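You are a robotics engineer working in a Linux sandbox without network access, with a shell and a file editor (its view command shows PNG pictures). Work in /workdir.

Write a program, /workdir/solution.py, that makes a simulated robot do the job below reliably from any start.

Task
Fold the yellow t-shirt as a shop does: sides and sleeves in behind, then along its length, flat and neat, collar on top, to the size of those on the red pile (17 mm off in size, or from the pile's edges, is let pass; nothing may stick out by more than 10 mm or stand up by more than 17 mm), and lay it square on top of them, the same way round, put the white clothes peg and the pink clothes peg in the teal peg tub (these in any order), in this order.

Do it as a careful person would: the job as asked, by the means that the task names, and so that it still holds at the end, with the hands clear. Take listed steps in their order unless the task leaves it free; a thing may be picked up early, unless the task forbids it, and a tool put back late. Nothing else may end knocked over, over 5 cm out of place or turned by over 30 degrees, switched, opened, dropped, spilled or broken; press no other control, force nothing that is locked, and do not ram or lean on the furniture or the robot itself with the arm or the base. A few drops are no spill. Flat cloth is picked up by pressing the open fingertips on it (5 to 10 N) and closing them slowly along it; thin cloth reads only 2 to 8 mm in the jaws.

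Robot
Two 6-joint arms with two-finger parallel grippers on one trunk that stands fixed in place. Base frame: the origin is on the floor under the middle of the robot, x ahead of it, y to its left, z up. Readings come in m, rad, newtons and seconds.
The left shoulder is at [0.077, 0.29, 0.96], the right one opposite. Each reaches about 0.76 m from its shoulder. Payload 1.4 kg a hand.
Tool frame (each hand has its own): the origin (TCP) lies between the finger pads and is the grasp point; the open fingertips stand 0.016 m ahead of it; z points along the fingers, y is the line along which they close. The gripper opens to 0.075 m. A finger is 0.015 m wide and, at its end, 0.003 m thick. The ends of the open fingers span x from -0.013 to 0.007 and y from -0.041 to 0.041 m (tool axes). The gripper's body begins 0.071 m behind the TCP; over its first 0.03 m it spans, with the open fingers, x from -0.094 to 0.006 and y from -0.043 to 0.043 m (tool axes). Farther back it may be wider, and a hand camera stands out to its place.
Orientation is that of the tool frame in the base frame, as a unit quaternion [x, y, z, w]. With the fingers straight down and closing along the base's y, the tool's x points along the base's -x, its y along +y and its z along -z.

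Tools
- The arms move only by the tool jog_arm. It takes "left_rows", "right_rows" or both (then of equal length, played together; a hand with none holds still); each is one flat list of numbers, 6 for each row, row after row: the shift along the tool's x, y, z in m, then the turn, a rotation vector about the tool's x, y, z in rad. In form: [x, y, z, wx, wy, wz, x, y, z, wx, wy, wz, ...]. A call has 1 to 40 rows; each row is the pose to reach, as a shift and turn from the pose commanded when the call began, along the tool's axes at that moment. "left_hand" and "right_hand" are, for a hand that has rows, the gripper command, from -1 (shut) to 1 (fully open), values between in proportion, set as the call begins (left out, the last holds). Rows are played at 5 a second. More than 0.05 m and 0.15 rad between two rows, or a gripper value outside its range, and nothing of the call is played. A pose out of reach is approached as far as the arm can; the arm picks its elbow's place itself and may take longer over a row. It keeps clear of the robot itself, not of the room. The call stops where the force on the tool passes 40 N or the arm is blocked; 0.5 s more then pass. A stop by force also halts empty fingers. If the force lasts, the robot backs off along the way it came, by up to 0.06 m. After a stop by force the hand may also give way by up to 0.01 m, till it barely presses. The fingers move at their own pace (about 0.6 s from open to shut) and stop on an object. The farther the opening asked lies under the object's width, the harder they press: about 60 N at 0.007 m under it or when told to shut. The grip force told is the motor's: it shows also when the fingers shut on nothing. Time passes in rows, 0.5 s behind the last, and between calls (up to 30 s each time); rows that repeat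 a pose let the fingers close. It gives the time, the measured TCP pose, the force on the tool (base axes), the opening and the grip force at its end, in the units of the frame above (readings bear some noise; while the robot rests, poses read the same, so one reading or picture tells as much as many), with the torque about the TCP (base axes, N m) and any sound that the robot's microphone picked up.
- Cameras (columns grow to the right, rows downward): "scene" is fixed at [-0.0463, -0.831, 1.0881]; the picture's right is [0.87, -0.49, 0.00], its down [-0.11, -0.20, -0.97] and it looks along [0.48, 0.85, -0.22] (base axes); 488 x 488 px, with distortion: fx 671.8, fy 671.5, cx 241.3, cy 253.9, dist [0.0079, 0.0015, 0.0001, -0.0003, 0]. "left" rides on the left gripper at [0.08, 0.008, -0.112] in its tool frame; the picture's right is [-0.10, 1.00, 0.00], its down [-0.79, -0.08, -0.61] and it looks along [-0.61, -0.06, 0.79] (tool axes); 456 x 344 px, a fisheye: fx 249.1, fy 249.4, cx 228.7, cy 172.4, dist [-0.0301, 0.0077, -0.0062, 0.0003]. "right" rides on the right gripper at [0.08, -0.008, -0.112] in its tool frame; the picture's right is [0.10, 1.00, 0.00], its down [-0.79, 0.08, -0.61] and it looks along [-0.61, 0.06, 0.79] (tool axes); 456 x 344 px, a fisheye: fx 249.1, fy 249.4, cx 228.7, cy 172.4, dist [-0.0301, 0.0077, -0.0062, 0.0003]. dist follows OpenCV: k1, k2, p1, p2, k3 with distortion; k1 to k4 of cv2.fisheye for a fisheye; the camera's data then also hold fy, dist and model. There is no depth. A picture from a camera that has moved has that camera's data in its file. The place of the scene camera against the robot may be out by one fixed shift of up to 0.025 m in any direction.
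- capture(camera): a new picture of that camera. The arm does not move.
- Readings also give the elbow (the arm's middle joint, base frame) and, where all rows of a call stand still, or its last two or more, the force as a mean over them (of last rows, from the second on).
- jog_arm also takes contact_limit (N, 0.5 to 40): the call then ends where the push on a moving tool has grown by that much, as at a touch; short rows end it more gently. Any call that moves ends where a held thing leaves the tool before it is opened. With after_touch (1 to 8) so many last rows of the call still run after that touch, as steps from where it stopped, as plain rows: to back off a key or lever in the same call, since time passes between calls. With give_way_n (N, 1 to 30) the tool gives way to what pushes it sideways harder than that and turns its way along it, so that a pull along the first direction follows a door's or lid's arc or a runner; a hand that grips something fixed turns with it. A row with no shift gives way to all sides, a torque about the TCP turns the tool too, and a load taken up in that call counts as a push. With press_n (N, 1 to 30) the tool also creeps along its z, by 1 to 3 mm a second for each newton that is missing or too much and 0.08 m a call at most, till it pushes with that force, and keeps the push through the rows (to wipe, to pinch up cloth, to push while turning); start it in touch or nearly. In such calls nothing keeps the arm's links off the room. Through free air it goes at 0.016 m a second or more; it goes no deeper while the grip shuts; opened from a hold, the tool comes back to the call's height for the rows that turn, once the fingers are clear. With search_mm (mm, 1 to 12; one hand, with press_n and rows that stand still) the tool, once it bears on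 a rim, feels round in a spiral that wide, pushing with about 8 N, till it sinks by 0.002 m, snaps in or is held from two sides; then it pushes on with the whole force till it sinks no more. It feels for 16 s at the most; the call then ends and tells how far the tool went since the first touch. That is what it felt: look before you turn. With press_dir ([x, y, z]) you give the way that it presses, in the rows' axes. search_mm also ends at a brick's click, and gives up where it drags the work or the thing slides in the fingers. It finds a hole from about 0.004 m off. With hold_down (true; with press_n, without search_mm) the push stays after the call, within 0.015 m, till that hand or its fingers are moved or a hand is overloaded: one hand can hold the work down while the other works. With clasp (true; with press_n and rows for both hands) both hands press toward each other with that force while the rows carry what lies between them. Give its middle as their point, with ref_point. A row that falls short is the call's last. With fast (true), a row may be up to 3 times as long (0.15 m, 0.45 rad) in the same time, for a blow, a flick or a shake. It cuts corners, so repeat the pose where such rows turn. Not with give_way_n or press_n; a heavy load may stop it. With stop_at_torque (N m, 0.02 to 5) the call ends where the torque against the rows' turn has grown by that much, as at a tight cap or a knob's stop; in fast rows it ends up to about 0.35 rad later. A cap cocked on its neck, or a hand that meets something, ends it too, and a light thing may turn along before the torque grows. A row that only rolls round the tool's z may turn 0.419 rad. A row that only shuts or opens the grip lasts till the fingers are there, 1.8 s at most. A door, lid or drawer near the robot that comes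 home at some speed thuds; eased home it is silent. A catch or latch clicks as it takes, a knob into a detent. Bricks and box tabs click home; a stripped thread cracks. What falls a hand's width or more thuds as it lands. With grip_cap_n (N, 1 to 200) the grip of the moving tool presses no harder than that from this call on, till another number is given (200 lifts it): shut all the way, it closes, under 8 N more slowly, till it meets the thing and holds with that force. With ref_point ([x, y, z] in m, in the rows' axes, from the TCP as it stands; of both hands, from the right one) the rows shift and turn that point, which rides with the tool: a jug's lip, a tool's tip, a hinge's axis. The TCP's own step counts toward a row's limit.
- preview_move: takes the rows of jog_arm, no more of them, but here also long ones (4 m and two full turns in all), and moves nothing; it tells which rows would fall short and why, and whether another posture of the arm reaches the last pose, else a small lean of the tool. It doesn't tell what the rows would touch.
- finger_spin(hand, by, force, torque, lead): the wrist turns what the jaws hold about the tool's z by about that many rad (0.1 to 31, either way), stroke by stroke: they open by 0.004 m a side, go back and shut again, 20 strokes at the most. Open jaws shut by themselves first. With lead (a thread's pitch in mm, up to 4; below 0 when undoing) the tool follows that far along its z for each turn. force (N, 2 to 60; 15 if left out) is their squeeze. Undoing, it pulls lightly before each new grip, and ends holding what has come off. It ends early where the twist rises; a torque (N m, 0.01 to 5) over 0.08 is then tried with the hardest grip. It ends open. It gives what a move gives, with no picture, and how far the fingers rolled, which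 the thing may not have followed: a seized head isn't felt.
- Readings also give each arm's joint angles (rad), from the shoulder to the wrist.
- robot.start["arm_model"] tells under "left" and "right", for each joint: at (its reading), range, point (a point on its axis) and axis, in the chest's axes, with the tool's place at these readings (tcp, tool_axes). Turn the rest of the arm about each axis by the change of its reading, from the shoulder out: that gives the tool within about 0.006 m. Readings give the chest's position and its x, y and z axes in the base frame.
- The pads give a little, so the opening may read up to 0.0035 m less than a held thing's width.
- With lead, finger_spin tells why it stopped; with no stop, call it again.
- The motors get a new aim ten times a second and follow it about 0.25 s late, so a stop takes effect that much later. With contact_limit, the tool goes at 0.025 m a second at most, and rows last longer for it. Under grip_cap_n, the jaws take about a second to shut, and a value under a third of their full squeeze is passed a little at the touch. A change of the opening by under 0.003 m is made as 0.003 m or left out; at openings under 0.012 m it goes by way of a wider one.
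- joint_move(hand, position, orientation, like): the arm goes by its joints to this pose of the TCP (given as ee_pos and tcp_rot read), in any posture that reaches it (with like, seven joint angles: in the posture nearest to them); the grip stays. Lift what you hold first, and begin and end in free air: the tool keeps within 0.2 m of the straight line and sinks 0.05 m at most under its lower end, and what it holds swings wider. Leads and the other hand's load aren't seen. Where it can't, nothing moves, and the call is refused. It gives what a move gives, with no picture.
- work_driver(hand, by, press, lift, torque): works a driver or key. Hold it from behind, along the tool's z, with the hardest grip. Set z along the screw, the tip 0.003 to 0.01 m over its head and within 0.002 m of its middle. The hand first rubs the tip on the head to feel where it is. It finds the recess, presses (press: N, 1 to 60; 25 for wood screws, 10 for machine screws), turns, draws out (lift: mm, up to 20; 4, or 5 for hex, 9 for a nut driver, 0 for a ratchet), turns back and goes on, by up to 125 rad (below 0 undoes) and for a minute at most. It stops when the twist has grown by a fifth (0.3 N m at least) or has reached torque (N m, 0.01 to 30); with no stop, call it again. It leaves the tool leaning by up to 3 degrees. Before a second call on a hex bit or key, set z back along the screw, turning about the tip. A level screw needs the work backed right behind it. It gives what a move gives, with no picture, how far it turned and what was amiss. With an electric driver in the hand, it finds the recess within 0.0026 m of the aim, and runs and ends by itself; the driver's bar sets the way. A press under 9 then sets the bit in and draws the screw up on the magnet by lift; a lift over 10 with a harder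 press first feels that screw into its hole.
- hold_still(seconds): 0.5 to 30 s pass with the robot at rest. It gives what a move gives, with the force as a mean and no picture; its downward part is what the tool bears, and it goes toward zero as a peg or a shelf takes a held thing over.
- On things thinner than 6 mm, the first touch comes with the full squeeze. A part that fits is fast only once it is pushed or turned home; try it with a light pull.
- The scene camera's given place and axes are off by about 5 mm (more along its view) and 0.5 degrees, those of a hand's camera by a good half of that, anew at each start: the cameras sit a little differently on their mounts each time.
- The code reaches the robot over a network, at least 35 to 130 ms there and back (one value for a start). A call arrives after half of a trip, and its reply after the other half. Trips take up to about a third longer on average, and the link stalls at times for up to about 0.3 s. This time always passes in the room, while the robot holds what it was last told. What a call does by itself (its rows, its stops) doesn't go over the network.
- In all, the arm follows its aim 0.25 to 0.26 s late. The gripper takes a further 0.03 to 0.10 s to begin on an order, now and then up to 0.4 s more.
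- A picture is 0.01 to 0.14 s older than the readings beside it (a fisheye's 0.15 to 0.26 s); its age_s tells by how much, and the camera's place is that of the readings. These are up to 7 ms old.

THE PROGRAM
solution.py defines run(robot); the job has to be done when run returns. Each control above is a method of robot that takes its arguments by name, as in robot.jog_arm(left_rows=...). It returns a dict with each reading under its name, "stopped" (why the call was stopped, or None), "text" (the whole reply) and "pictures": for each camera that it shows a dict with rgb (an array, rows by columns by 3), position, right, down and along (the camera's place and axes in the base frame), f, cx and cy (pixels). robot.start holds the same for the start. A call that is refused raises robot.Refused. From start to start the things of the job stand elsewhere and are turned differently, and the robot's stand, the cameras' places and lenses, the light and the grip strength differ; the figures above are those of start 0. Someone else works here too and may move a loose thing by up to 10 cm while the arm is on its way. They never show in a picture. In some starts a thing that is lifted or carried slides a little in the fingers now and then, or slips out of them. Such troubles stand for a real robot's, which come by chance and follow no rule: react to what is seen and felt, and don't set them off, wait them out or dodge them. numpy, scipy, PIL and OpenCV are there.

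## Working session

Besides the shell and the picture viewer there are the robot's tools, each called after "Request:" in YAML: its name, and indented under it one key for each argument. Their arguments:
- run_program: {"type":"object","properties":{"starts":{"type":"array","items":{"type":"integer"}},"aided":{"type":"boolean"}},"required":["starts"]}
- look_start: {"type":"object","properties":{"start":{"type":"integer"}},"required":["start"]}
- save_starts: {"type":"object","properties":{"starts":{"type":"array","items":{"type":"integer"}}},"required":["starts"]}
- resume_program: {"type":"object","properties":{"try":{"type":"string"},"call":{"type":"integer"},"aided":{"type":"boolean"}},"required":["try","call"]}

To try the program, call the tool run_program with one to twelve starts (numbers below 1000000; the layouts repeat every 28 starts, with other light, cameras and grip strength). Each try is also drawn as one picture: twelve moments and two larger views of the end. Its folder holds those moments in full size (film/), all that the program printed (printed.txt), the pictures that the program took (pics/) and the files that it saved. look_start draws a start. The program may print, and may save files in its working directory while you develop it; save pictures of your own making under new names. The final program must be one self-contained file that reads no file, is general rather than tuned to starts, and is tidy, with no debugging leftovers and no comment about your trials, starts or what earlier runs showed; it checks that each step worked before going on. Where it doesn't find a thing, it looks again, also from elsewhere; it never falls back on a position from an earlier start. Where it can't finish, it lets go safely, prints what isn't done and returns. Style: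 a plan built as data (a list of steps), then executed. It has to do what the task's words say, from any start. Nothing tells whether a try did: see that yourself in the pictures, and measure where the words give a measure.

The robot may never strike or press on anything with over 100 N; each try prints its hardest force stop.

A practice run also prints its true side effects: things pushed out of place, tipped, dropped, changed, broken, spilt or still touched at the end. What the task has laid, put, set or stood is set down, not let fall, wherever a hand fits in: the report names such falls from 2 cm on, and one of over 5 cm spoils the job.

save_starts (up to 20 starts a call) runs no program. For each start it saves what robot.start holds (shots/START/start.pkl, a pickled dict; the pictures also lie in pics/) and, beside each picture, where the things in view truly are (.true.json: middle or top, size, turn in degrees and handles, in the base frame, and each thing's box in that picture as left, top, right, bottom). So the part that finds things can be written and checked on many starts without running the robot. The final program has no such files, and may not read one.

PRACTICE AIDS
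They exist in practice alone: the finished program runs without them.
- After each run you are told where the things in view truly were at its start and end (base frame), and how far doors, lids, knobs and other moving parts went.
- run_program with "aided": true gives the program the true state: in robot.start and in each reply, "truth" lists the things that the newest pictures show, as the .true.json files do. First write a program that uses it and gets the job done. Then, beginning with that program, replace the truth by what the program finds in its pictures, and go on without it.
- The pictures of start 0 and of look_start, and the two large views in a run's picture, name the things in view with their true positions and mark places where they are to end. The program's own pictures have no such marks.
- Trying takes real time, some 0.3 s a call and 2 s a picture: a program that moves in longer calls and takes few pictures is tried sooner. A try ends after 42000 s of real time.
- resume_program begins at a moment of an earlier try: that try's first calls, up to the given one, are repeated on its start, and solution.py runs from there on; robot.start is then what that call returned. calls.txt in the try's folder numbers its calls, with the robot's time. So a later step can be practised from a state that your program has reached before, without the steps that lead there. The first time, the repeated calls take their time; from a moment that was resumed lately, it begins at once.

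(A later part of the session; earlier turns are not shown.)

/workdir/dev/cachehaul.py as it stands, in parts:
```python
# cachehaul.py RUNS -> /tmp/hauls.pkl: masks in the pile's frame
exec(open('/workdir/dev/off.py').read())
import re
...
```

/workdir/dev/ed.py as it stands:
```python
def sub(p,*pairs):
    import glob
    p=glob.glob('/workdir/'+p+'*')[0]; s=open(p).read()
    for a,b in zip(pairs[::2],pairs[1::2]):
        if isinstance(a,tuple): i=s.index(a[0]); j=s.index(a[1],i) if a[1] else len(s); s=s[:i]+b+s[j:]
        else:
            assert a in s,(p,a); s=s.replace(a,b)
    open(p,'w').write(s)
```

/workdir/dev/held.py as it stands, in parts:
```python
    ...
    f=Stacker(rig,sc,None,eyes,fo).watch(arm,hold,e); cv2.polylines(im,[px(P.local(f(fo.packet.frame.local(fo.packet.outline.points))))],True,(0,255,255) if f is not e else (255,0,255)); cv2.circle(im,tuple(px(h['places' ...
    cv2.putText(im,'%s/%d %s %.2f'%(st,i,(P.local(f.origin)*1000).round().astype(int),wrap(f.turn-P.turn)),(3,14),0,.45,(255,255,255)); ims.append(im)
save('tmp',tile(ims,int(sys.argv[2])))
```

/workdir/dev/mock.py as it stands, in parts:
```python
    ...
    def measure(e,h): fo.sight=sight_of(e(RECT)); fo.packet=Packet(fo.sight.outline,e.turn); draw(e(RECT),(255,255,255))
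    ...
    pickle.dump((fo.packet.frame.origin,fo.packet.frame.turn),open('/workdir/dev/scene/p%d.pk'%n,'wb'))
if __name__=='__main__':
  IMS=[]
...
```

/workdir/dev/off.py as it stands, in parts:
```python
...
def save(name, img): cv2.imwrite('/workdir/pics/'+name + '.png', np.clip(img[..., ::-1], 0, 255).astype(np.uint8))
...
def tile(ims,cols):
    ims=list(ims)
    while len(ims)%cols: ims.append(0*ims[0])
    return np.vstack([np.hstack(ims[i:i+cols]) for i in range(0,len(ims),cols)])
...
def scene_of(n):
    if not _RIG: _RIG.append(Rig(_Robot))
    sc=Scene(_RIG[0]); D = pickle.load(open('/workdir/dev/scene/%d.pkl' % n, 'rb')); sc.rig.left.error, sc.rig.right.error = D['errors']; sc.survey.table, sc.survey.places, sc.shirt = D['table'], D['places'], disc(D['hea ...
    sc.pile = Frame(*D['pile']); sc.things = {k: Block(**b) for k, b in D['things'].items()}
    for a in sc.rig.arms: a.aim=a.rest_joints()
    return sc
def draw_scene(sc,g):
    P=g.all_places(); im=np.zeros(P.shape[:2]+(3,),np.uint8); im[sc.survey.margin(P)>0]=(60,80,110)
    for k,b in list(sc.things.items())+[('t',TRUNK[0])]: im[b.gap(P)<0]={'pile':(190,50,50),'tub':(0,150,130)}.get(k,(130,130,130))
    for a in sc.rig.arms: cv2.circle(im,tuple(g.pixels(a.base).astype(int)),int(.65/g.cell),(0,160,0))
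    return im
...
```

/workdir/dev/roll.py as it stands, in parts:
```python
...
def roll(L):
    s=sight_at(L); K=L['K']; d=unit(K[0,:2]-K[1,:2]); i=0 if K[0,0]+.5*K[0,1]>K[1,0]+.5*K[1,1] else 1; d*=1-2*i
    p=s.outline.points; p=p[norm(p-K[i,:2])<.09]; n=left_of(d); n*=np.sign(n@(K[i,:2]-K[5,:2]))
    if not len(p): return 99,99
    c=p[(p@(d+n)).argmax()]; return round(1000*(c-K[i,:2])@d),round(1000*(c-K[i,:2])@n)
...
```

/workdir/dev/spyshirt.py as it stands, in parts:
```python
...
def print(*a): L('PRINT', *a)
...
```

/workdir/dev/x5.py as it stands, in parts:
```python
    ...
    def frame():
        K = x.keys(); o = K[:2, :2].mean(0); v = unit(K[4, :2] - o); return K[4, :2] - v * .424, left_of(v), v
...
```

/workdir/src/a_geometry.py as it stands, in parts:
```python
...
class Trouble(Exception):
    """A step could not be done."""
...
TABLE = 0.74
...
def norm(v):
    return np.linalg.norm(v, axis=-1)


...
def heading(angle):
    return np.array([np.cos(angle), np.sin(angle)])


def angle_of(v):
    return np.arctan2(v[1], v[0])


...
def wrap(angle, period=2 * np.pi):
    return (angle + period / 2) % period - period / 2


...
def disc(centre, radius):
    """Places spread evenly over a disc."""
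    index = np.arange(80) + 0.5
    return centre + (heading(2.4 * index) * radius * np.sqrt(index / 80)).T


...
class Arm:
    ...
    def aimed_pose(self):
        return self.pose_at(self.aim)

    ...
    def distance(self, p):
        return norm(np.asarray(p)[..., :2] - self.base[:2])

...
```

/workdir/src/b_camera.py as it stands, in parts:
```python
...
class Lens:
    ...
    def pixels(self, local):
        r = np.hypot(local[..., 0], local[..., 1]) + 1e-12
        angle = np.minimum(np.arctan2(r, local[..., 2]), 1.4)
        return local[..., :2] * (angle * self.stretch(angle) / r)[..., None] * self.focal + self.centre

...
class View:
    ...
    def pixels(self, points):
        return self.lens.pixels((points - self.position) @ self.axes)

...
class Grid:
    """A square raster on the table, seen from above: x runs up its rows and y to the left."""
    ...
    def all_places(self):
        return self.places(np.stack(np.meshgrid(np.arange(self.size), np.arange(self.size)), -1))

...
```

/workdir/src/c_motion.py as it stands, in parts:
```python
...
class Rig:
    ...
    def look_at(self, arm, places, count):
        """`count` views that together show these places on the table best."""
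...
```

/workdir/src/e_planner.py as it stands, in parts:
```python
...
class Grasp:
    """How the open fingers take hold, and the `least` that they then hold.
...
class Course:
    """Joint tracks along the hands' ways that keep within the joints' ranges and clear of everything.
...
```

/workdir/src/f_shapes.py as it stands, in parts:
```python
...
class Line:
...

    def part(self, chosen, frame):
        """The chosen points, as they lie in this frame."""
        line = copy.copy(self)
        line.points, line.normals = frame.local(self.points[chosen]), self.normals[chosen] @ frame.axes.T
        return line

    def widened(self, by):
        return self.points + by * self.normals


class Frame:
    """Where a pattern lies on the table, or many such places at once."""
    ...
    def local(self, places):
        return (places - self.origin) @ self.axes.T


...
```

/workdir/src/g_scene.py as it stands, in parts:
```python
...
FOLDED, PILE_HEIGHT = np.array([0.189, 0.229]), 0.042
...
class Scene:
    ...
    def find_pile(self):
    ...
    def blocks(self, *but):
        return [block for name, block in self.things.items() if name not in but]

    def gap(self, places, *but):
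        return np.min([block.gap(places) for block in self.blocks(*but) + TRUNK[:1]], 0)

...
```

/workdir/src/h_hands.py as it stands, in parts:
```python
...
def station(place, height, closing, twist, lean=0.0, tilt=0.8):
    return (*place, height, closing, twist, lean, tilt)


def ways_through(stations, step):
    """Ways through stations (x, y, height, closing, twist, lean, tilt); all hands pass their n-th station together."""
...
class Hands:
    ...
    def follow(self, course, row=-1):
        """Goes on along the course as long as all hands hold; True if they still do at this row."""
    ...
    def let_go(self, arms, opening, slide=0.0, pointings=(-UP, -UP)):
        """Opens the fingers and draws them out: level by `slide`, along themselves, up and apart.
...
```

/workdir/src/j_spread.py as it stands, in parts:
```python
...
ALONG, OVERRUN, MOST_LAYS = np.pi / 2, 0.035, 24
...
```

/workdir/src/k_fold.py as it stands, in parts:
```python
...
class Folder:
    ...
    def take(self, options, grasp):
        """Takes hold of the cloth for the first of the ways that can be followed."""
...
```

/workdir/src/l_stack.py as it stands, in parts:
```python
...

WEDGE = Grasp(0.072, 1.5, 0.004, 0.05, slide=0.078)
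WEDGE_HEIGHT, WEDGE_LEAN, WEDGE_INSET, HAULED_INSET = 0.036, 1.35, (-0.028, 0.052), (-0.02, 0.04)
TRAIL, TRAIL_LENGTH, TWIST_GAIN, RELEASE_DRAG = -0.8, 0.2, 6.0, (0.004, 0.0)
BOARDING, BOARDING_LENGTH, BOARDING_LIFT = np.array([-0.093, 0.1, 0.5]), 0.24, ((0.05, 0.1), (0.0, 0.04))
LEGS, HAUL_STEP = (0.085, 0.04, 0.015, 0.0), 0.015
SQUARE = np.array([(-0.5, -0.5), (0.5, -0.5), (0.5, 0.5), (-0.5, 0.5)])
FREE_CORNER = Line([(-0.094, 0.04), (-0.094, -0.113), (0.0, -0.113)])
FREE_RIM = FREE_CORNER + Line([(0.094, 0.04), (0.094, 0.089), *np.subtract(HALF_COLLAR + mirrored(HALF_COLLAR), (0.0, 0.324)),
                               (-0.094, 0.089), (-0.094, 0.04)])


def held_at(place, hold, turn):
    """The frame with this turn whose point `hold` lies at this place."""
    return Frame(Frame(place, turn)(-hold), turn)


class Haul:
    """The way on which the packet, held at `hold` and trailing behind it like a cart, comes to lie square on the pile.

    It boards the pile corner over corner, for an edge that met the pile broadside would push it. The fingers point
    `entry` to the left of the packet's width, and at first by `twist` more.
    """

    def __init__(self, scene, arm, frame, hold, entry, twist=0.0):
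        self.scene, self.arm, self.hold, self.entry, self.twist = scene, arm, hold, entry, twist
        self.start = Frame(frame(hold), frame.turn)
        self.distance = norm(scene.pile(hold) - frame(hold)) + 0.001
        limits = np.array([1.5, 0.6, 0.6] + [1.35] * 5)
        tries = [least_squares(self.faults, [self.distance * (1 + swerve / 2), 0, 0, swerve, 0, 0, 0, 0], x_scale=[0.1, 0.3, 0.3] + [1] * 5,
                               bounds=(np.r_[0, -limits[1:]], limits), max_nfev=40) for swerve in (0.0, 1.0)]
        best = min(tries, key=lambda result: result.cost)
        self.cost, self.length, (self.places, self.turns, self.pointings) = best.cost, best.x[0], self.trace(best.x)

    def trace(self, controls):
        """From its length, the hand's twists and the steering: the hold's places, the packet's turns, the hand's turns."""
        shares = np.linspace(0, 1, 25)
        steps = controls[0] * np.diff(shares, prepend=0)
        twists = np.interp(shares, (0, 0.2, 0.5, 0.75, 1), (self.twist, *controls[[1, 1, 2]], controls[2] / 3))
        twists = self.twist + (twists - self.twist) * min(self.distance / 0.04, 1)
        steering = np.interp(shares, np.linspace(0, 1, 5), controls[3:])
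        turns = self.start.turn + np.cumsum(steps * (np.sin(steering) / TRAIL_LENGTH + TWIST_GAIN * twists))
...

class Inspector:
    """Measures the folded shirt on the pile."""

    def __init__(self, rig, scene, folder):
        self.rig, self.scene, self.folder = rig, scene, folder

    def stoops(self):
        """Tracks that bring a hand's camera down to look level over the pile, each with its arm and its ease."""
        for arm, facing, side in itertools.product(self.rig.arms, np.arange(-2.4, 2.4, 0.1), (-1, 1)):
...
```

```bash
cd /workdir && cp src/l_stack.py /tmp/l_old.py && python3 - <<'E'
exec(open('dev/ed.py').read())
sub('src/l',('WEDGE = Grasp','class Inspector'),'''WEDGE = Grasp(0.072, 1.5, 0.004, 0.05, slide=0.078)
WEDGE_HEIGHT, WEDGE_LEAN, WEDGE_INSET = 0.036, 1.35, (-0.028, 0.052)
SQUARE = np.array([(-0.5, -0.5), (0.5, -0.5), (0.5, 0.5), (-0.5, 0.5)])

# The hauled packet, in its own frame: where it is held, the direction of its tail, and that in which it runs straight.
HOLD, TAIL, TRAIL = np.array([0.075, -0.082]), 2.3, -0.98
TRAIL_LENGTH, TWIST_GAIN, TAIL_AREA = 0.186, 5.6, 0.027
BOARDING, BOARDING_LENGTH, BOARDING_LIFT = np.array([-0.085, 0.125, 0.72]), 0.27, ((0.05, 0.1), (0.0, 0.04))
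STEERING_KNOTS, HAUL_STEP, HAUL_LEAN = (0.0, 0.13, 0.27, 0.42, 0.58, 0.8), 0.015, {1: 1.18, -1: WEDGE_LEAN}

# A look at the hauled packet, so far `short` of the end. Its tail should then lie at this `height`, so far `behind` the
# hand; of what it is off, these `shares` along and across remain in the end, and it tells of so much `turn` a metre.
Watch = collections.namedtuple("Watch", "short height behind shares turn")
WATCHES = (Watch(0.085, 0.03, 0.12, (0.27, 0.31), 5.5), Watch(0.015, 0.051, 0.142, (0.62, 0.3), 0.0))


class Haul:
    """The way on which the packet, trailing behind the hand like a cart, comes to lie square on the pile.

    It boards the pile corner over corner, for an edge that met the pile broadside would push it. `start` has the
    hand's place and the packet's turn. The fingers point `entry` to the left of that turn, and at first by `twist` more.
    """

    def __init__(self, scene, arm, start, entry, twist=0.0, hold=HOLD):
        self.scene, self.arm, self.start, self.entry, self.twist, self.hold = scene, arm, start, entry, twist, hold
        self.distance = norm(scene.pile(hold) - start.origin) + 0.001
        limits = np.array([1.5, 0.6, 0.6] + [1.35] * 6)
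        guesses = ([self.distance * longer, 0, 0, *np.multiply(swerve, (-0.3, -0.7, 0, 1, 1, 1))]
                   for longer, swerve in ((1.0, 0.0), (1.4, 0.7), (2.3, 1.3)))
        best = min((least_squares(self.faults, np.minimum(guess, limits), x_scale=[0.1, 0.3, 0.3] + [1] * 6, max_nfev=40,
                                  bounds=(np.r_[0, -limits[1:]], limits)) for guess in guesses), key=lambda fit: fit.cost)
        self.cost, self.length, (self.places, self.turns, self.pointings) = best.cost, best.x[0], self.trace(best.x)

    def trace(self, controls):
        """From its length, the hand's twists and the steering: the hand's places, the packet's turns, the hand's turns."""
        gone = np.linspace(0, controls[0], 37)
        steps, to_go = np.diff(gone, prepend=0), gone[::-1]
        twists = np.interp(to_go, (0.0, 0.12, 0.3), (controls[2] / 3, controls[2], controls[1]))
        twists = self.twist + (twists - self.twist) * np.minimum(gone / 0.06, 1)
        steering = np.interp(to_go, STEERING_KNOTS, controls[3:])
        rates = np.sin(steering) / TRAIL_LENGTH + twists * np.interp(to_go, (0.02, 0.06), (0, TWIST_GAIN))
        turns = self.start.turn + np.cumsum(steps * rates)
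        places = self.start.origin + np.cumsum((steps * heading(turns - steps * rates / 2 + TRAIL + steering)).T, 0)
        return places, turns, turns + self.entry + twists

    def faults(self, controls):
        pile, block, arm = self.scene.pile, self.scene.things["pile"], self.arm
        places, turns, pointings = self.trace(controls)
        corners = np.array([Frame(places, turns)(corner - self.hold) for corner in SQUARE * FOLDED])
        room = self.scene.room(corners.reshape(-1, 2), "pile").reshape(4, -1)
        early = np.minimum(block.gap(corners) - 0.01, 0).min(0) * np.clip(block.gap(places) / 0.03, 0, 1)
        poses, wrists = np.c_[pile.local(places), wrap(turns - pile.turn)], places - 0.18 * heading(pointings).T
        boarding = [np.interp(controls[0] - BOARDING_LENGTH, np.linspace(0, controls[0], len(poses)), v) for v in poses.T]
        return np.r_[(corners[:, -1] - pile(SQUARE * FOLDED)).ravel() / 0.006,
                     (boarding - BOARDING) / [0.025, 0.025, 0.12] * (self.distance > 0.15), early / 0.025,
                     controls / [0.3, 0.25, 0.13, 0.9, 1.0, 1.1, 1.2, 1.3, 1.3], np.diff(controls[3:]) / 1.5,
                     np.maximum(arm.distance(wrists) - 0.56, 0) / 0.018,
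                     np.maximum(abs(wrap(pointings - angle_of((wrists - arm.base[:2]).T))) - 1.45, 0) / 0.2,
                     np.minimum(room - np.minimum(room[:, :1], 0.01), 0).min(0) / 0.036]

    def turn_at(self, short):
        return np.interp(self.length - short, np.linspace(0, self.length, len(self.turns)), self.turns)

    def ways(self, short=0.0, lift=0.0):
        """The way of the hand, now up by `lift`, till `short` before its end.

        Held high, the packet drags less on the pile. The left hand's camera rides over the packet, so that hand leans less.
        """
        gone = np.linspace(0, self.length, len(self.places))
        gaps = np.minimum.accumulate(self.scene.things["pile"].gap(self.places))
        heights = np.interp(gaps, (0.05, 0.11), (1, 0)) * (PILE_HEIGHT + np.interp(gone[::-1], *BOARDING_LIFT))
        heights = np.r_[lift, np.minimum(heights, lift + gone)[1:]]
        leans = np.interp(gone + self.arm.holding * lift, (0.0, 0.04), (WEDGE_LEAN, HAUL_LEAN[self.arm.sign]))
        stations = np.array([station(place, WEDGE_HEIGHT + height, pointing, 0.1, lean, 0.1)
                             for place, height, pointing, lean in zip(self.places, heights, self.pointings, leans)])
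        shortened = [np.interp(gone * (1 - short / self.length), gone, column) for column in stations.T]
        return ways_through({self.arm: np.transpose(shortened)}, HAUL_STEP)


class Stacker:
    """Takes the right corner of the fold between level fingers and draws the packet over the table and onto the pile."""

    def __init__(self, rig, scene, hands, eyes, folder):
        self.rig, self.scene, self.hands, self.eyes, self.folder = rig, scene, hands, eyes, folder

    def tail_place(self, arm, tail, watch):
        """The middle of the packet's far part, in a frame that points from the hand to it; None if it is ill to be seen."""
        views = self.rig.look_at(arm.partner, disc(tail(watch.behind, 0.0), 0.14), 1)
        sight = self.eyes.sight(views, tail.origin, watch.height)
        if sight is None or norm(views[0].position[:2] - tail(watch.behind, 0.0)) > 0.38:
            return None
        grid = sight.outline.grid
        cells, count = tail.local(grid.all_places()[sight.outline.mask > 0]), int(TAIL_AREA / grid.cell**2)
        return cells[np.argsort(-cells[:, 0])[:count]].mean(0) if len(cells) >= count else None

    def advance(self, arm, turn, entry, stray, short):
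        """Hauls on till `short` of the end, the packet's tail lying off by `stray`; gives the packet's turn there."""
        place, tool = arm.aimed_pose()
        haul = Haul(self.scene, arm, Frame(place[:2], turn), entry, wrap(angle_of(tool[:, 2]) - entry - turn),
                    Frame(HOLD, TAIL)(-stray))
        short = min(short, 0.9 * haul.length)
        course = Course(haul.ways(short, place[2] - TABLE - WEDGE_HEIGHT), self.scene.blocks())
        if course.fault > 12 or not self.hands.follow(course):
            raise Trouble("the folded shirt could not be drawn onto the pile")
        return haul.turn_at(short)

    def draw(self, arm, turn):
        """Goes in ever shorter legs, each planned anew from where the packet is seen to be."""
        entry, stray = wrap(angle_of(arm.aimed_pose()[1][:, 2]) - turn), np.zeros(2)
        for watch in WATCHES:
            turn = self.advance(arm, turn, entry, stray, watch.short)
            seen = self.tail_place(arm, Frame(arm.aimed_pose()[0][:2], turn + TAIL), watch)
            off = np.zeros(2) if seen is None else np.clip(seen - (watch.behind, 0.0) - stray, -0.03, 0.03)
            stray, turn, entry = stray + off * watch.shares, turn + off[1] * watch.turn, entry - off[1] * watch.turn
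        self.advance(arm, turn, entry, stray, 0.0)

    def stack(self):
        self.scene.find_pile()
        packet = self.folder.measure(self.folder.packet.frame, 0.0)
        rim = packet.frame.local(packet.outline.points)
        corner = np.minimum(packet.size * SQUARE[1], rim[(rim @ SQUARE[1]).argmax()] + 0.004)
        start = Frame(packet.frame(corner + WEDGE_INSET), packet.frame.turn)
        hauls = [Haul(self.scene, arm, start, ALONG + askew) for askew in (0.15, -0.1, -0.35) for arm in self.rig.arms]
        hauls.sort(key=lambda haul: haul.cost + (4 * (haul.entry - ALONG) + 3) * haul.arm.sign)
        arm = self.folder.take((haul.ways() for haul in hauls), WEDGE).arms[0]
        try:
            self.draw(arm, start.turn)
        finally:
            self.hands.let_go([arm], WEDGE.release, WEDGE.slide)


''')
sub('src/f',('    def part(self, chosen','    def widened'),'')
E
head -20 src/a_geometry.py; grep -n "def angle_of" -A3 src/a_geometry.py; grep -h "^\[.*\]   packet" runs/05[1-4]*/log.txt | head -0; for r in runs/05[0-4]_start*; do grep -B1 -m2 "STEP lay it on" -A6 $r/log.txt | grep "packet" | sed "s|^|${r#runs/} |" | cut -c1-110; done | head -40
```

```text
"""Spreads, folds and stacks a t-shirt, then puts two clothes pegs into their tub."""

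import copy
import itertools

import cv2
import numpy as np
from scipy import ndimage
from scipy.linalg import solveh_banded
from scipy.optimize import least_squares
from scipy.spatial import cKDTree
from scipy.spatial.transform import Rotation

cv2.setNumThreads(1)


class Trouble(Exception):
    """A step could not be done."""


67:def angle_of(v):
68-    return np.arctan2(v[1], v[0])
69-
70-
050_start176 [1382|447|c290]   packet [0.183, 0.234] [0.413, 0.301] 6.1543
050_start176 [1390|458|c297]   packet [0.178, 0.222] [0.564, -0.142] 4.7114
050_start176 [1390|458|c297]   packet [0.184, 0.234] [0.412, 0.3] 6.1542
050_start177 [1752|473|c310]   packet [0.186, 0.232] [0.408, 0.301] 6.1571
050_start177 [1758|481|c317]   packet [0.181, 0.228] [0.617, -0.161] 4.7719
050_start177 [1758|481|c317]   packet [0.186, 0.232] [0.408, 0.301] 6.159
050_start180 [1419|429|c288]   packet [0.205, 0.235] [0.379, 0.307] 6.0932
050_start180 [1425|437|c295]   packet [0.178, 0.224] [0.615, -0.068] 4.5643
050_start180 [1425|437|c295]   packet [0.205, 0.236] [0.379, 0.307] 6.0933
050_start180 [1496|461|c310]   packet [0.179, 0.224] [0.614, -0.068] 4.5643
050_start180 [1502|467|c316]   packet [0.204, 0.237] [0.379, 0.306] 6.1119
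050_start185 [2230|595|c362]   packet [0.192, 0.226] [0.31, 0.309] 6.4846
050_start185 [2236|602|c368]   packet [0.19, 0.224] [0.671, 0.05] 5.9046
050_start185 [2236|602|c368]   packet [0.192, 0.226] [0.31, 0.309] 6.4829
050_start189 [1368|423|c269]   packet [0.185, 0.226] [0.388, 0.317] 6.1661
050_start189 [1375|432|c276]   packet [0.182, 0.224] [0.549, -0.131] 5.2158
050_start189 [1375|432|c276]   packet [0.185, 0.226] [0.387, 0.317] 6.1635
050_start190 [2233|668|c401]   packet [0.197, 0.222] [0.446, 0.293] 6.2243
050_start190 [2240|676|c408]   packet [0.181, 0.226] [0.602, -0.112] 4.6797
050_start190 [2240|676|c408]   packet [0.197, 0.222] [0.446, 0.293] 6.2327
050_start191 [1545|442|c290]   packet [0.196, 0.218] [0.385, 0.273] 6.243
050_start191 [1553|452|c297]   packet [0.18, 0.226] [0.611, -0.203] 4.8571
050_start191 [1553|452|c297]   packet [0.196, 0.218] [0.385, 0.273] 6.248
051_start164 [10|464|c11]   packet [0.181, 0.227] [0.659, -0.183] 4.5131
051_start164 [16|470|c17]   packet [0.189, 0.235] [0.417, 0.311] 6.2637
052_start196 [3376|888|c515]   packet [0.212, 0.21] [0.436, 0.324] 6.6148
052_start196 [3386|896|c522]   packet [0.18, 0.224] [0.589, -0.128] 4.8095
052_start196 [3386|896|c522]   packet [0.212, 0.211] [0.435, 0.324] 6.6226
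052_start198 [1908|540|c354]   packet [0.201, 0.215] [0.306, 0.309] 6.0919
052_start198 [1913|546|c360]   packet [0.189, 0.224] [0.696, 0.224] 5.4607
052_start198 [1913|546|c360]   packet [0.201, 0.214] [0.306, 0.309] 6.0972
052_start199 [1315|429|c282]   packet [0.193, 0.237] [0.404, 0.277] 6.4242
052_start199 [1321|438|c289]   packet [0.181, 0.218] [0.605, -0.278] 4.8905
052_start199 [1322|438|c289]   packet [0.193, 0.237] [0.404, 0.277] 6.4241
052_start200 [1346|420|c285]   packet [0.18, 0.233] [0.406, 0.324] 6.2331
052_start200 [1354|430|c292]   packet [0.18, 0.227] [0.603, -0.132] 4.6908
052_start200 [1354|430|c292]   packet [0.18, 0.233] [0.406, 0.324] 6.2296
052_start200 [3827|902|c564]   packet [0.176, 0.231] [0.408, 0.304] 6.1158
052_start200 [3836|912|c571]   packet [0.181, 0.225] [0.603, -0.133] 4.6925
052_start200 [3836|912|c571]   packet [0.176, 0.231] [0.408, 0.304] 6.1147
```

```bash
cd /workdir && sed -i 's/^import copy$/import collections\nimport copy/' src/a_geometry.py && cat > dev/path.py <<'E'
exec(open('/workdir/dev/off.py').read())
import time
def show(sc,h,name):
    G=Grid((.55,.1),.48,.0024); im=draw_scene(sc,G)
    for k in range(0,37,4):
        f=Frame(Frame(h.places[k],h.turns[k])(-h.hold),h.turns[k]); c=(255,255-6*k,0); cv2.polylines(im,[G.pixels(f(SQUARE*FOLDED)).astype(np.int32)],True,c)
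        cv2.line(im,*[tuple(G.pixels(p).astype(int)) for p in (h.places[k],h.places[k]-.18*heading(h.pointings[k]))],(255,255,255))
    cv2.polylines(im,[G.pixels(h.places).astype(np.int32)],False,(0,255,255)); cv2.putText(im,'%s cost %.1f'%(name,h.cost),(5,20),0,.6,(255,255,255),2)
    T=np.c_[sc.pile.local(h.places),wrap(h.turns-sc.pile.turn),h.pointings-h.turns-h.entry]
    print(name,'L%.2f'%h.length,[[round(np.interp(h.length-d,np.linspace(0,h.length,37),c),2).item() for c in T.T] for d in (.4,.27,.17,.085,0)]); return im
if __name__=='__main__':
  ims=[]
  for n,o,t in ((226,(.322,.334),6.266),(229,(.32,.33),0),(239,(.32,.33),0),(214,(.32,.33),0),(213,(.41,.3),6.2),(220,(.41,.3),6.2),(212,(.31,.31),.15),(219,(.41,.29),6.25)):
    sc=scene_of(n); f=Frame(o,t); st=Frame(f(.066,-.063),t); t0=time.time()
    hs=[Haul(sc,a,st,ALONG+e) for e in (.15,-.1,-.35) for a in sc.rig.arms]; hs.sort(key=lambda h:h.cost+(4*(h.entry-ALONG)+3)*h.arm.sign); t1=time.time()-t0; F=[]
    for h in hs:
        c=Course(h.ways(),sc.blocks(),WEDGE); F.append((h.arm.side[0],round(h.entry-ALONG,2),round(h.cost,1).item(),round(c.fault,1).item()))
        if c.sound: break
    print(round(t1,1),F); ims.append(show(sc,h,'%d %s %.2f'%(n,h.arm.side[0],h.entry-ALONG)))
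  save('tmp',tile(ims,4))
E
python3 dev/path.py
```

```text
1.8 [('l', -0.35, 13.8, 2.0)]
226 l -0.35 L0.72 [[-0.18, 0.12, 1.37, -0.6], [-0.07, 0.13, 0.87, -0.53], [0.0, 0.06, 0.43, -0.3], [0.06, -0.0, 0.27, -0.15], [0.07, -0.08, 0.0, -0.06]]
1.5 [('l', -0.35, 17.8, 1.9)]
229 l -0.35 L0.75 [[-0.17, 0.12, 1.34, -0.6], [-0.07, 0.12, 0.83, -0.54], [-0.01, 0.05, 0.36, -0.34], [0.06, -0.0, 0.27, -0.19], [0.07, -0.08, -0.0, -0.08]]
1.6 [('l', -0.35, 29.4, 1.6)]
239 l -0.35 L0.67 [[-0.11, 0.05, 1.71, -0.6], [-0.02, 0.12, 1.31, -0.52], [0.06, 0.07, 0.79, -0.27], [0.1, -0.01, 0.43, -0.11], [0.08, -0.08, -0.0, -0.05]]
1.4 [('l', -0.35, 28.8, 1.3)]
214 l -0.35 L0.57 [[-0.1, -0.05, 0.95, -0.6], [-0.05, 0.06, 1.13, -0.57], [0.04, 0.08, 0.89, -0.48], [0.07, 0.0, 0.34, -0.35], [0.07, -0.08, 0.0, -0.15]]
1.5 [('r', -0.35, 9.3, 1.4)]
213 r -0.35 L0.43 [[-0.23, 0.11, 0.39, -0.16], [-0.1, 0.11, 0.46, -0.35], [-0.02, 0.05, 0.29, -0.3], [0.04, -0.01, 0.17, -0.23], [0.07, -0.08, 0.0, -0.09]]
1.7 [('r', 0.15, 12.4, 1.6)]
220 r 0.15 L0.80 [[-0.17, 0.06, 1.25, -0.6], [-0.05, 0.1, 0.97, -0.51], [0.05, 0.07, 0.69, -0.23], [0.09, -0.0, 0.38, -0.07], [0.08, -0.08, 0.0, -0.03]]
1.6 [('l', -0.35, 31.0, 1.8)]
212 l -0.35 L0.73 [[-0.21, 0.15, 1.08, -0.6], [-0.09, 0.12, 0.59, -0.57], [-0.02, 0.05, 0.15, -0.49], [0.01, -0.03, -0.15, -0.36], [0.07, -0.08, -0.03, -0.15]]
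1.4 [('r', 0.15, 6.0, 2.2)]
219 r 0.15 L0.72 [[-0.2, 0.12, 1.1, -0.5], [-0.07, 0.12, 0.76, -0.43], [0.02, 0.07, 0.5, -0.2], [0.06, 0.0, 0.27, -0.07], [0.08, -0.08, 0.0, -0.03]]
```

View /workdir/pics/tmp.png

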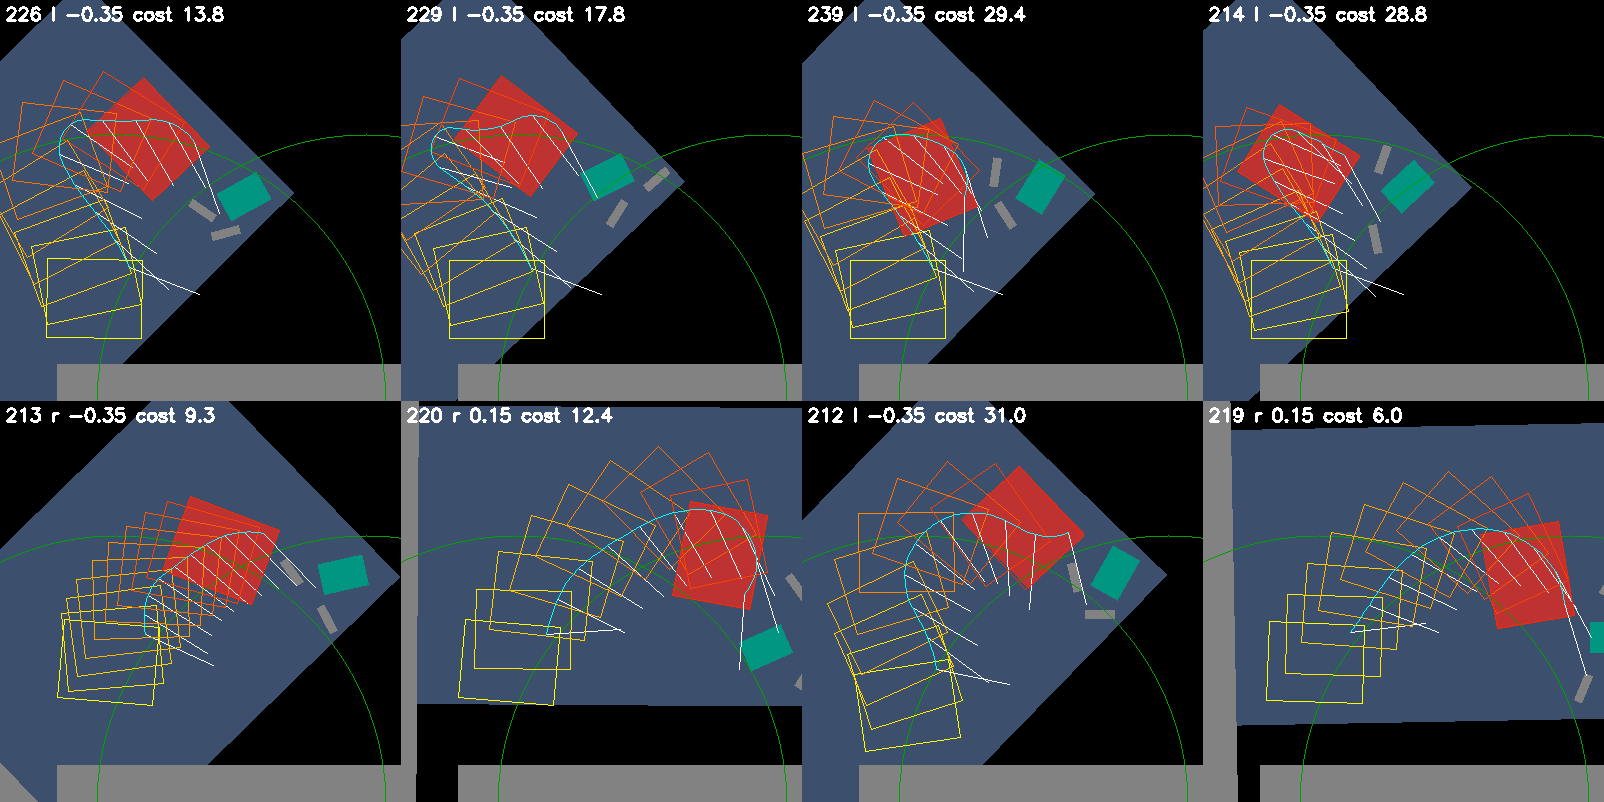

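```bash
cd /workdir; python3 - <<'E'
exec(open('dev/ed.py').read())
sub('src/l',"np.interp(to_go, (0.0, 0.12, 0.3), (controls[2] / 3, controls[2], controls[1]))","np.interp(to_go, (0.0, 0.12, 0.24, 0.4), (controls[2] / 3, *controls[[2, 2, 1]]))",
"""        early = np.minimum(block.gap(corners) - 0.01, 0).min(0) * np.clip(block.gap(places) / 0.03, 0, 1)
""","""        rim, to_go = np.r_[corners, (corners + np.roll(corners, 1, 0)) / 2], np.linspace(controls[0], 0, len(places))
        unboarded = np.clip(np.maximum(block.gap(places), (to_go - BOARDING_LENGTH) / 3) / 0.03, 0, 1)
        early = np.minimum(block.gap(rim) - 0.01, 0).min(0) * unboarded
""","np.interp(controls[0] - BOARDING_LENGTH, np.linspace(0, controls[0], len(poses)), v)","np.interp(-BOARDING_LENGTH, -to_go, v)",
"""np.multiply(swerve, (-0.3, -0.7, 0, 1, 1, 1))]
                   for longer, swerve in ((1.0, 0.0), (1.4, 0.7), (2.3, 1.3)))""","""np.multiply(swerve, (-0.3, -0.5, -0.6, -0.3, 1, 1))]
                   for longer, swerve in ((1.0, 0.0), (1.5, 0.7), (3.5, 1.3)))""")
E
python3 dev/path.py
```

```text
2.4 [('l', -0.35, 18.4, 2.0)]
226 l -0.35 L0.69 [[-0.19, 0.09, 1.35, -0.59], [-0.08, 0.1, 0.91, -0.41], [-0.0, 0.04, 0.51, -0.37], [0.07, -0.0, 0.34, -0.3], [0.08, -0.08, 0.0, -0.12]]
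2.2 [('l', -0.35, 26.5, 1.9)]
229 l -0.35 L0.69 [[-0.16, 0.06, 1.24, -0.6], [-0.07, 0.12, 1.04, -0.57], [0.01, 0.06, 0.46, -0.56], [0.02, -0.03, -0.05, -0.45], [0.07, -0.08, -0.0, -0.19]]
2.2 [('l', -0.35, 43.6, 1.6)]
239 l -0.35 L0.91 [[-0.09, 0.2, 1.37, -0.59], [-0.04, 0.1, 0.49, -0.22], [0.0, 0.01, 0.23, -0.14], [0.08, -0.01, 0.33, -0.11], [0.08, -0.08, -0.0, -0.05]]
1.7 [('l', -0.35, 42.7, 1.3)]
214 l -0.35 L0.54 [[-0.11, -0.08, 0.9, -0.6], [-0.05, 0.03, 1.11, -0.54], [0.03, 0.07, 0.94, -0.53], [0.08, 0.0, 0.43, -0.42], [0.07, -0.08, 0.01, -0.18]]
2.3 [('r', -0.35, 8.7, 1.3)]
213 r -0.35 L0.42 [[-0.24, 0.1, 0.36, -0.02], [-0.11, 0.1, 0.53, -0.3], [-0.02, 0.05, 0.36, -0.36], [0.04, -0.0, 0.19, -0.29], [0.07, -0.08, 0.0, -0.12]]
2.6 [('r', -0.1, 15.1, 1.2)]
220 r -0.10 L0.81 [[-0.17, 0.06, 1.25, -0.59], [-0.05, 0.1, 1.02, -0.3], [0.04, 0.07, 0.76, -0.23], [0.09, -0.0, 0.41, -0.19], [0.08, -0.08, 0.0, -0.08]]
2.2 [('l', -0.35, 31.8, 1.8)]
212 l -0.35 L0.73 [[-0.21, 0.15, 1.07, -0.6], [-0.09, 0.12, 0.59, -0.52], [-0.03, 0.05, 0.17, -0.5], [0.01, -0.03, -0.13, -0.4], [0.07, -0.08, -0.03, -0.17]]
2.5 [('r', 0.15, 7.2, 2.2)]
219 r 0.15 L0.72 [[-0.19, 0.13, 1.06, -0.53], [-0.06, 0.12, 0.79, -0.23], [0.02, 0.07, 0.57, -0.16], [0.07, 0.0, 0.31, -0.13], [0.08, -0.08, 0.0, -0.05]]
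```

View /workdir/pics/tmp.png

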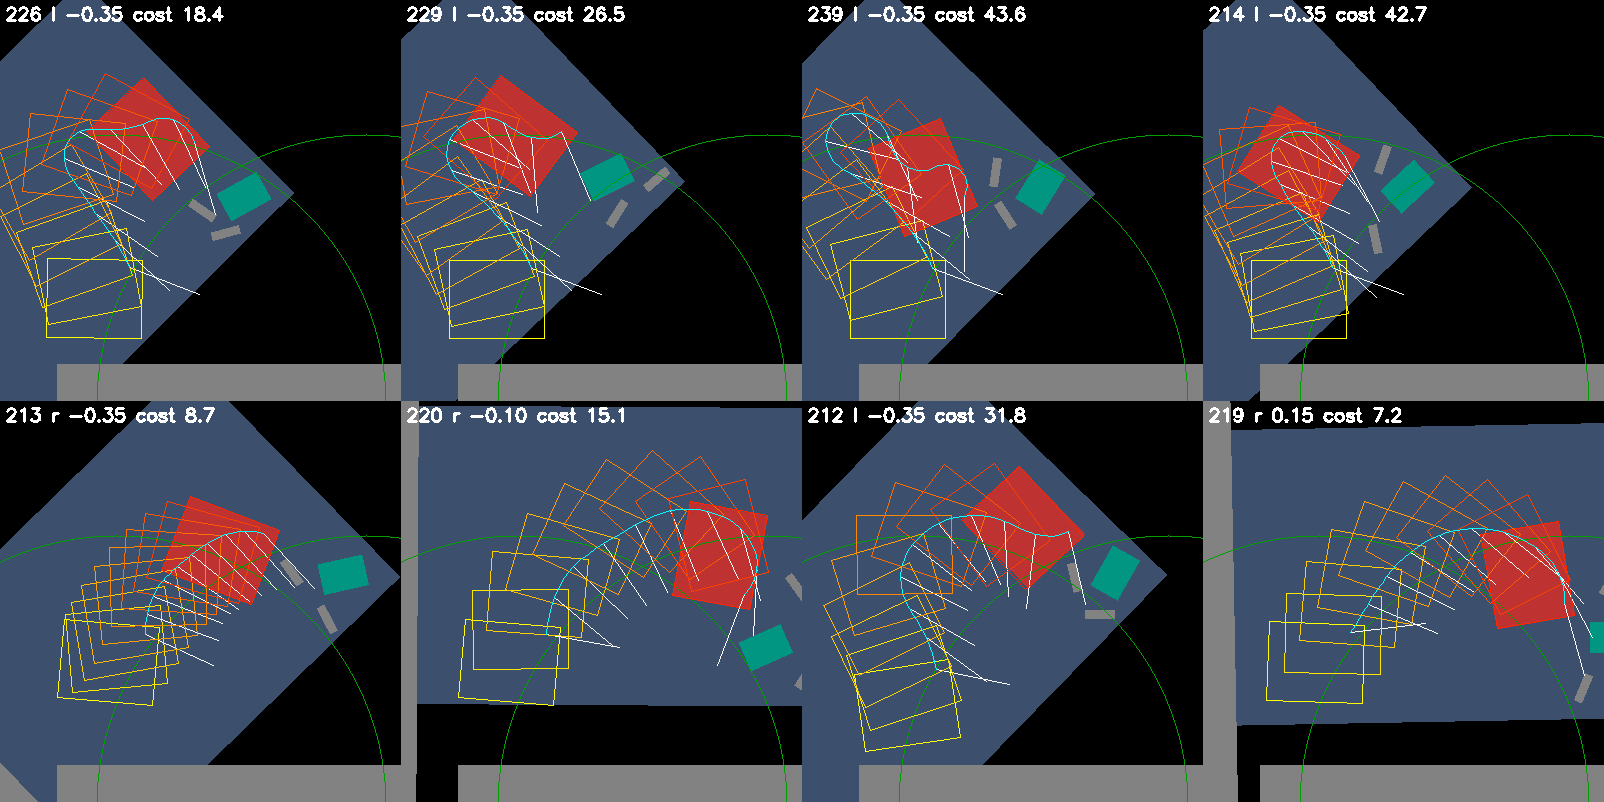

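```bash
cd /workdir && for r in $(grep -l " haul l " runs/05*/log.txt); do echo $r; grep -h "RESULT\| haul l\|PRINT lay\|PRINT see" $r | cut -c1-170; done; cat dev/packs.py; cat dev/pilemove.py
```

```text
runs/050_start180/log.txt
[1428|440|c296]   haul l -0.35 cost 11.4 from [-269, -216] 1.53 tw [0.0, -0.6] expect [-3, 4] 0.0 end [71, -62] 0.0
[1490|453|c303] PRINT lay it on the pile: the fingers did not get hold of the shirt
[1504|470|c317]   haul l -0.35 cost 11.9 from [-269, -213] 1.54 tw [-0.0, -0.6] expect [-3, 4] -0.002 end [71, -62] -0.002
[1504|470|c317]   haul l -0.1 cost 13.9 from [-269, -213] 1.54 tw [-0.0, -0.6] expect [-3, 4] -0.002 end [71, -62] -0.002
[1560|483|c324] PRINT lay it on the pile: the fingers did not get hold of the shirt
[1575|500|c338]   haul l -0.35 cost 12.0 from [-269, -213] 1.54 tw [0.0, -0.6] expect [-3, 4] -0.002 end [72, -62] -0.002
[1576|500|c338]   haul l -0.1 cost 13.9 from [-269, -213] 1.54 tw [0.0, -0.6] expect [-3, 4] -0.001 end [72, -62] -0.001
[1635|513|c345] PRINT lay it on the pile: the fingers did not get hold of the shirt
runs/052_start196/log.txt
[3389|899|c523]   haul l -0.35 cost 6.6 from [-430, -20] 1.8 tw [-0.0, -0.49] expect [-4, 0] 0.001 end [68, -54] 0.001
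[3389|899|c523]   haul l -0.1 cost 8.1 from [-430, -20] 1.8 tw [-0.0, -0.55] expect [-4, -1] -0.005 end [67, -54] -0.005
[3438|908|c528]   haul l -0.57 cost 6.2 from [-431, -20] 1.8 tw [0.0, -0.42] expect [-48, 62] 0.232 end [68, -54] 0.001
[3473|913|c530] PRINT lay it on the pile: the folded shirt could not be drawn onto the pile
runs/052_start198/log.txt
[1916|549|c361]   haul l -0.35 cost 22.7 from [-241, -228] 0.62 tw [0.0, -0.6] expect [-3, -1] -0.008 end [66, -57] -0.008
[1965|558|c366]   haul l -0.33 cost 22.9 from [-241, -228] 0.62 tw [0.0, -0.6] expect [-42, 57] 0.453 end [66, -57] -0.008
[2142|569|c369]   haul l -0.33 cost 1.4 from [45, 37] 0.45 tw [-0.43, -0.21] expect [-25, 31] 0.101 end [74, -71] 0.001
[2198|572|c372]   haul l -0.33 cost 0.4 from [59, -31] 0.1 tw [-0.15, -0.02] expect [-12, 12] 0.03 end [74, -70] 0.002
[2262|577|c375]   haul l -0.33 cost 3.2 from [67, -56] 0.08 tw [-0.12, 0.07] expect [0, 2] -0.011 end [64, -78] -0.011
[2332|600|c391]   RESULT [198, 229] [216, 243] [-4, 4] 0.035 rclf [3, 12, 26, 2] b 15 h 45 39 share 1.62
[2332|600|c391] PRINT see that it lies neat on the pile: the folded shirt is not of the pile's size
runs/052_start208/log.txt
[1418|468|c303]   haul l -0.35 cost 12.8 from [-258, -216] 1.59 tw [-0.0, -0.6] expect [-3, 0] -0.003 end [62, -67] -0.003
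[1456|476|c308]   haul l -0.35 cost 12.9 from [-258, -216] 1.59 tw [0.0, -0.6] expect [-57, 70] 0.335 end [62, -67] -0.003
[1665|491|c312]   haul l -0.32 cost 0.6 from [27, 29] 0.31 tw [-0.18, -0.05] expect [-27, 32] 0.087 end [70, -76] 0.001
[1755|496|c315]   haul l -0.32 cost 0.3 from [53, -37] 0.08 tw [-0.08, -0.0] expect [-13, 13] 0.025 end [71, -76] 0.001
[1801|499|c318]   haul l -0.32 cost 1.4 from [63, -62] 0.07 tw [-0.05, 0.06] expect [-2, 1] -0.004 end [66, -87] -0.004
[1861|521|c334]   RESULT [178, 230] [194, 235] [-7, 5] 0.073 rclf [-3, 7, 22, -2] b 13 h 45 42 share 1.32
[1861|521|c334] PRINT see that it lies neat on the pile: the folded shirt lies off the pile's edges
runs/054_start226/log.txt
[2843|670|c418]   haul l -0.1 cost 11.5 from [-243, -199] 0.8 tw [-0.0, -0.6] expect [-4, 0] 0.002 end [60, -68] 0.002
[2878|679|c423]   haul l -0.14 cost 11.3 from [-243, -199] 0.8 tw [0.0, -0.6] expect [-79, 44] -0.093 end [60, -68] 0.002
[3054|693|c427]   haul l 0.06 cost 3.3 from [-22, -29] -0.3 tw [-0.23, 0.25] expect [-37, 15] -0.119 end [72, -79] -0.019
[3132|698|c430]   haul l -0.14 cost 7.2 from [31, -72] 0.09 tw [-0.06, -0.45] expect [-3, 6] 0.095 end [75, -79] 0.004
[3209|704|c433]   haul l -0.14 cost 1.0 from [82, -64] 0.03 tw [-0.25, -0.22] expect [-5, -2] 0.024 end [83, -66] 0.024
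[3257|731|c451]   RESULT [210, 224] [216, 232] [-7, -13] 0.289 rclf [20, -3, 21, 30] b 5 h 42 43 share 2.53
[3257|731|c451] PRINT see that it lies neat on the pile: the folded shirt is not of the pile's size
# packs.py size cols RUNS: packets upright, on the table and on the pile, with measures
exec(open('/workdir/dev/off.py').read())
import re
sz=int(sys.argv[1]); ims=[]
def pic(L,turn,name,P=None):
    s=sight_at(L); p=Packet(s.outline,turn); f=P or p.frame; q=p.frame.local(s.outline.points)
    b=np.r_[-q[:,0].min(),q[:,0].max(),-q[:,1].min()]-p.size[[0,0,1]]/2
    u=np.linspace(-.145,.145,sz); pl=f(np.stack(np.meshgrid(u,-u),-1)); im=cv2.remap(s.im,s.g.pixels(pl).astype(np.float32),None,cv2.INTER_CUBIC); im*=170/np.percentile(im[...,0],80); im=im.clip(0,255).astype(np.uint8)
    c=((FOLDED/2)/.29*sz).astype(int); cv2.rectangle(im,tuple(sz//2-c),tuple(sz//2+c),(255,255,255),1)
    h=1000*(L['truth']['yellow t-shirt']['top_z']-TABLE)-42*bool(P) if L['truth'] else 0
    cv2.putText(im,'%s h%d %dx%d'%(name,h,*(1000*np.ptp(q,axis=0))),(2,12),0,.45,(255,255,255),1); cv2.putText(im,'b %d %d %d  %dx%d'%(*(1000*b),*(1000*p.size)),(2,sz-4),0,.45,(255,255,255),1); ims.append(im)
for r in sorted(sum((glob.glob('/workdir/runs/%s_*'%x) for x in sys.argv[3:]),[])):
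    t=open(r+'/log.txt').read(); LK=None
    for part in t.split('STEP fold it along')[1:]:
        part=part.split('STEP spread')[0]; m=re.search(r'\] look (\d+) its_length.*?packet \[.*?\] \[.*?\] (\S+)',part,re.S)
        if not m: continue
        try: LK=LK or looks(os.path.basename(r))
        except Exception: break
        N=[int(n) for n in re.findall(r'\] look (\d+) ',part)]; k=r.split('start')[1]; pic(LK[int(m[1])-1],float(m[2]),k)
        if ' seen ' in part and LK[N[-1]-1]['h']>.055: P=Frame(*[LK[n-1]['haul']['pile'] for n in N if 'haul' in LK[n-1]][-1]); pic(LK[N[-1]-1],P.turn,k+'P',P)
        else: ims.append(0*ims[0])
save('tmp',tile(ims,int(sys.argv[2])))
import glob,re,numpy as np,pickle,os,sys
for r in sorted(sum((glob.glob('runs/%s_start*'%x) for x in sys.argv[1:]),[])):
    t=open(r+'/log.txt').read(); LK=None
    for part in t.split('STEP lay it on')[1:]:
      try:
        part=part.split('STEP spread')[0]
        if 'RESULT' not in part: continue
        LK=LK or pickle.load(open(r+'/looks.pkl','rb'))
        N=[int(n) for n in re.findall(r'\] look (\d+) ',part)]
        a,b=(LK[n-1]['truth'].get('folded red t-shirt') for n in (N[0]-1,N[-1]))
        H=LK[N[0]-2].get('haul'); P=H['places']; k=np.argmax((abs(P)<(.095,.115)).all(1))
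        h=re.findall(r'haul (\w) (\S+) cost (\S+) from (\[.*?\]) (\S+) tw (\[.*?\]) expect (\[.*?\]) (\S+) end',part.split('pinch True')[1])[0]
        print(r[5:],h[0],h[2],h[7],'enter',P[k].round(2),'leg end',P[-1].round(2),'moved',(np.subtract(b['centre'],a['centre'])*1000).round()[:2],round(b['yaw']-a['yaw'],1))
      except Exception: pass
```

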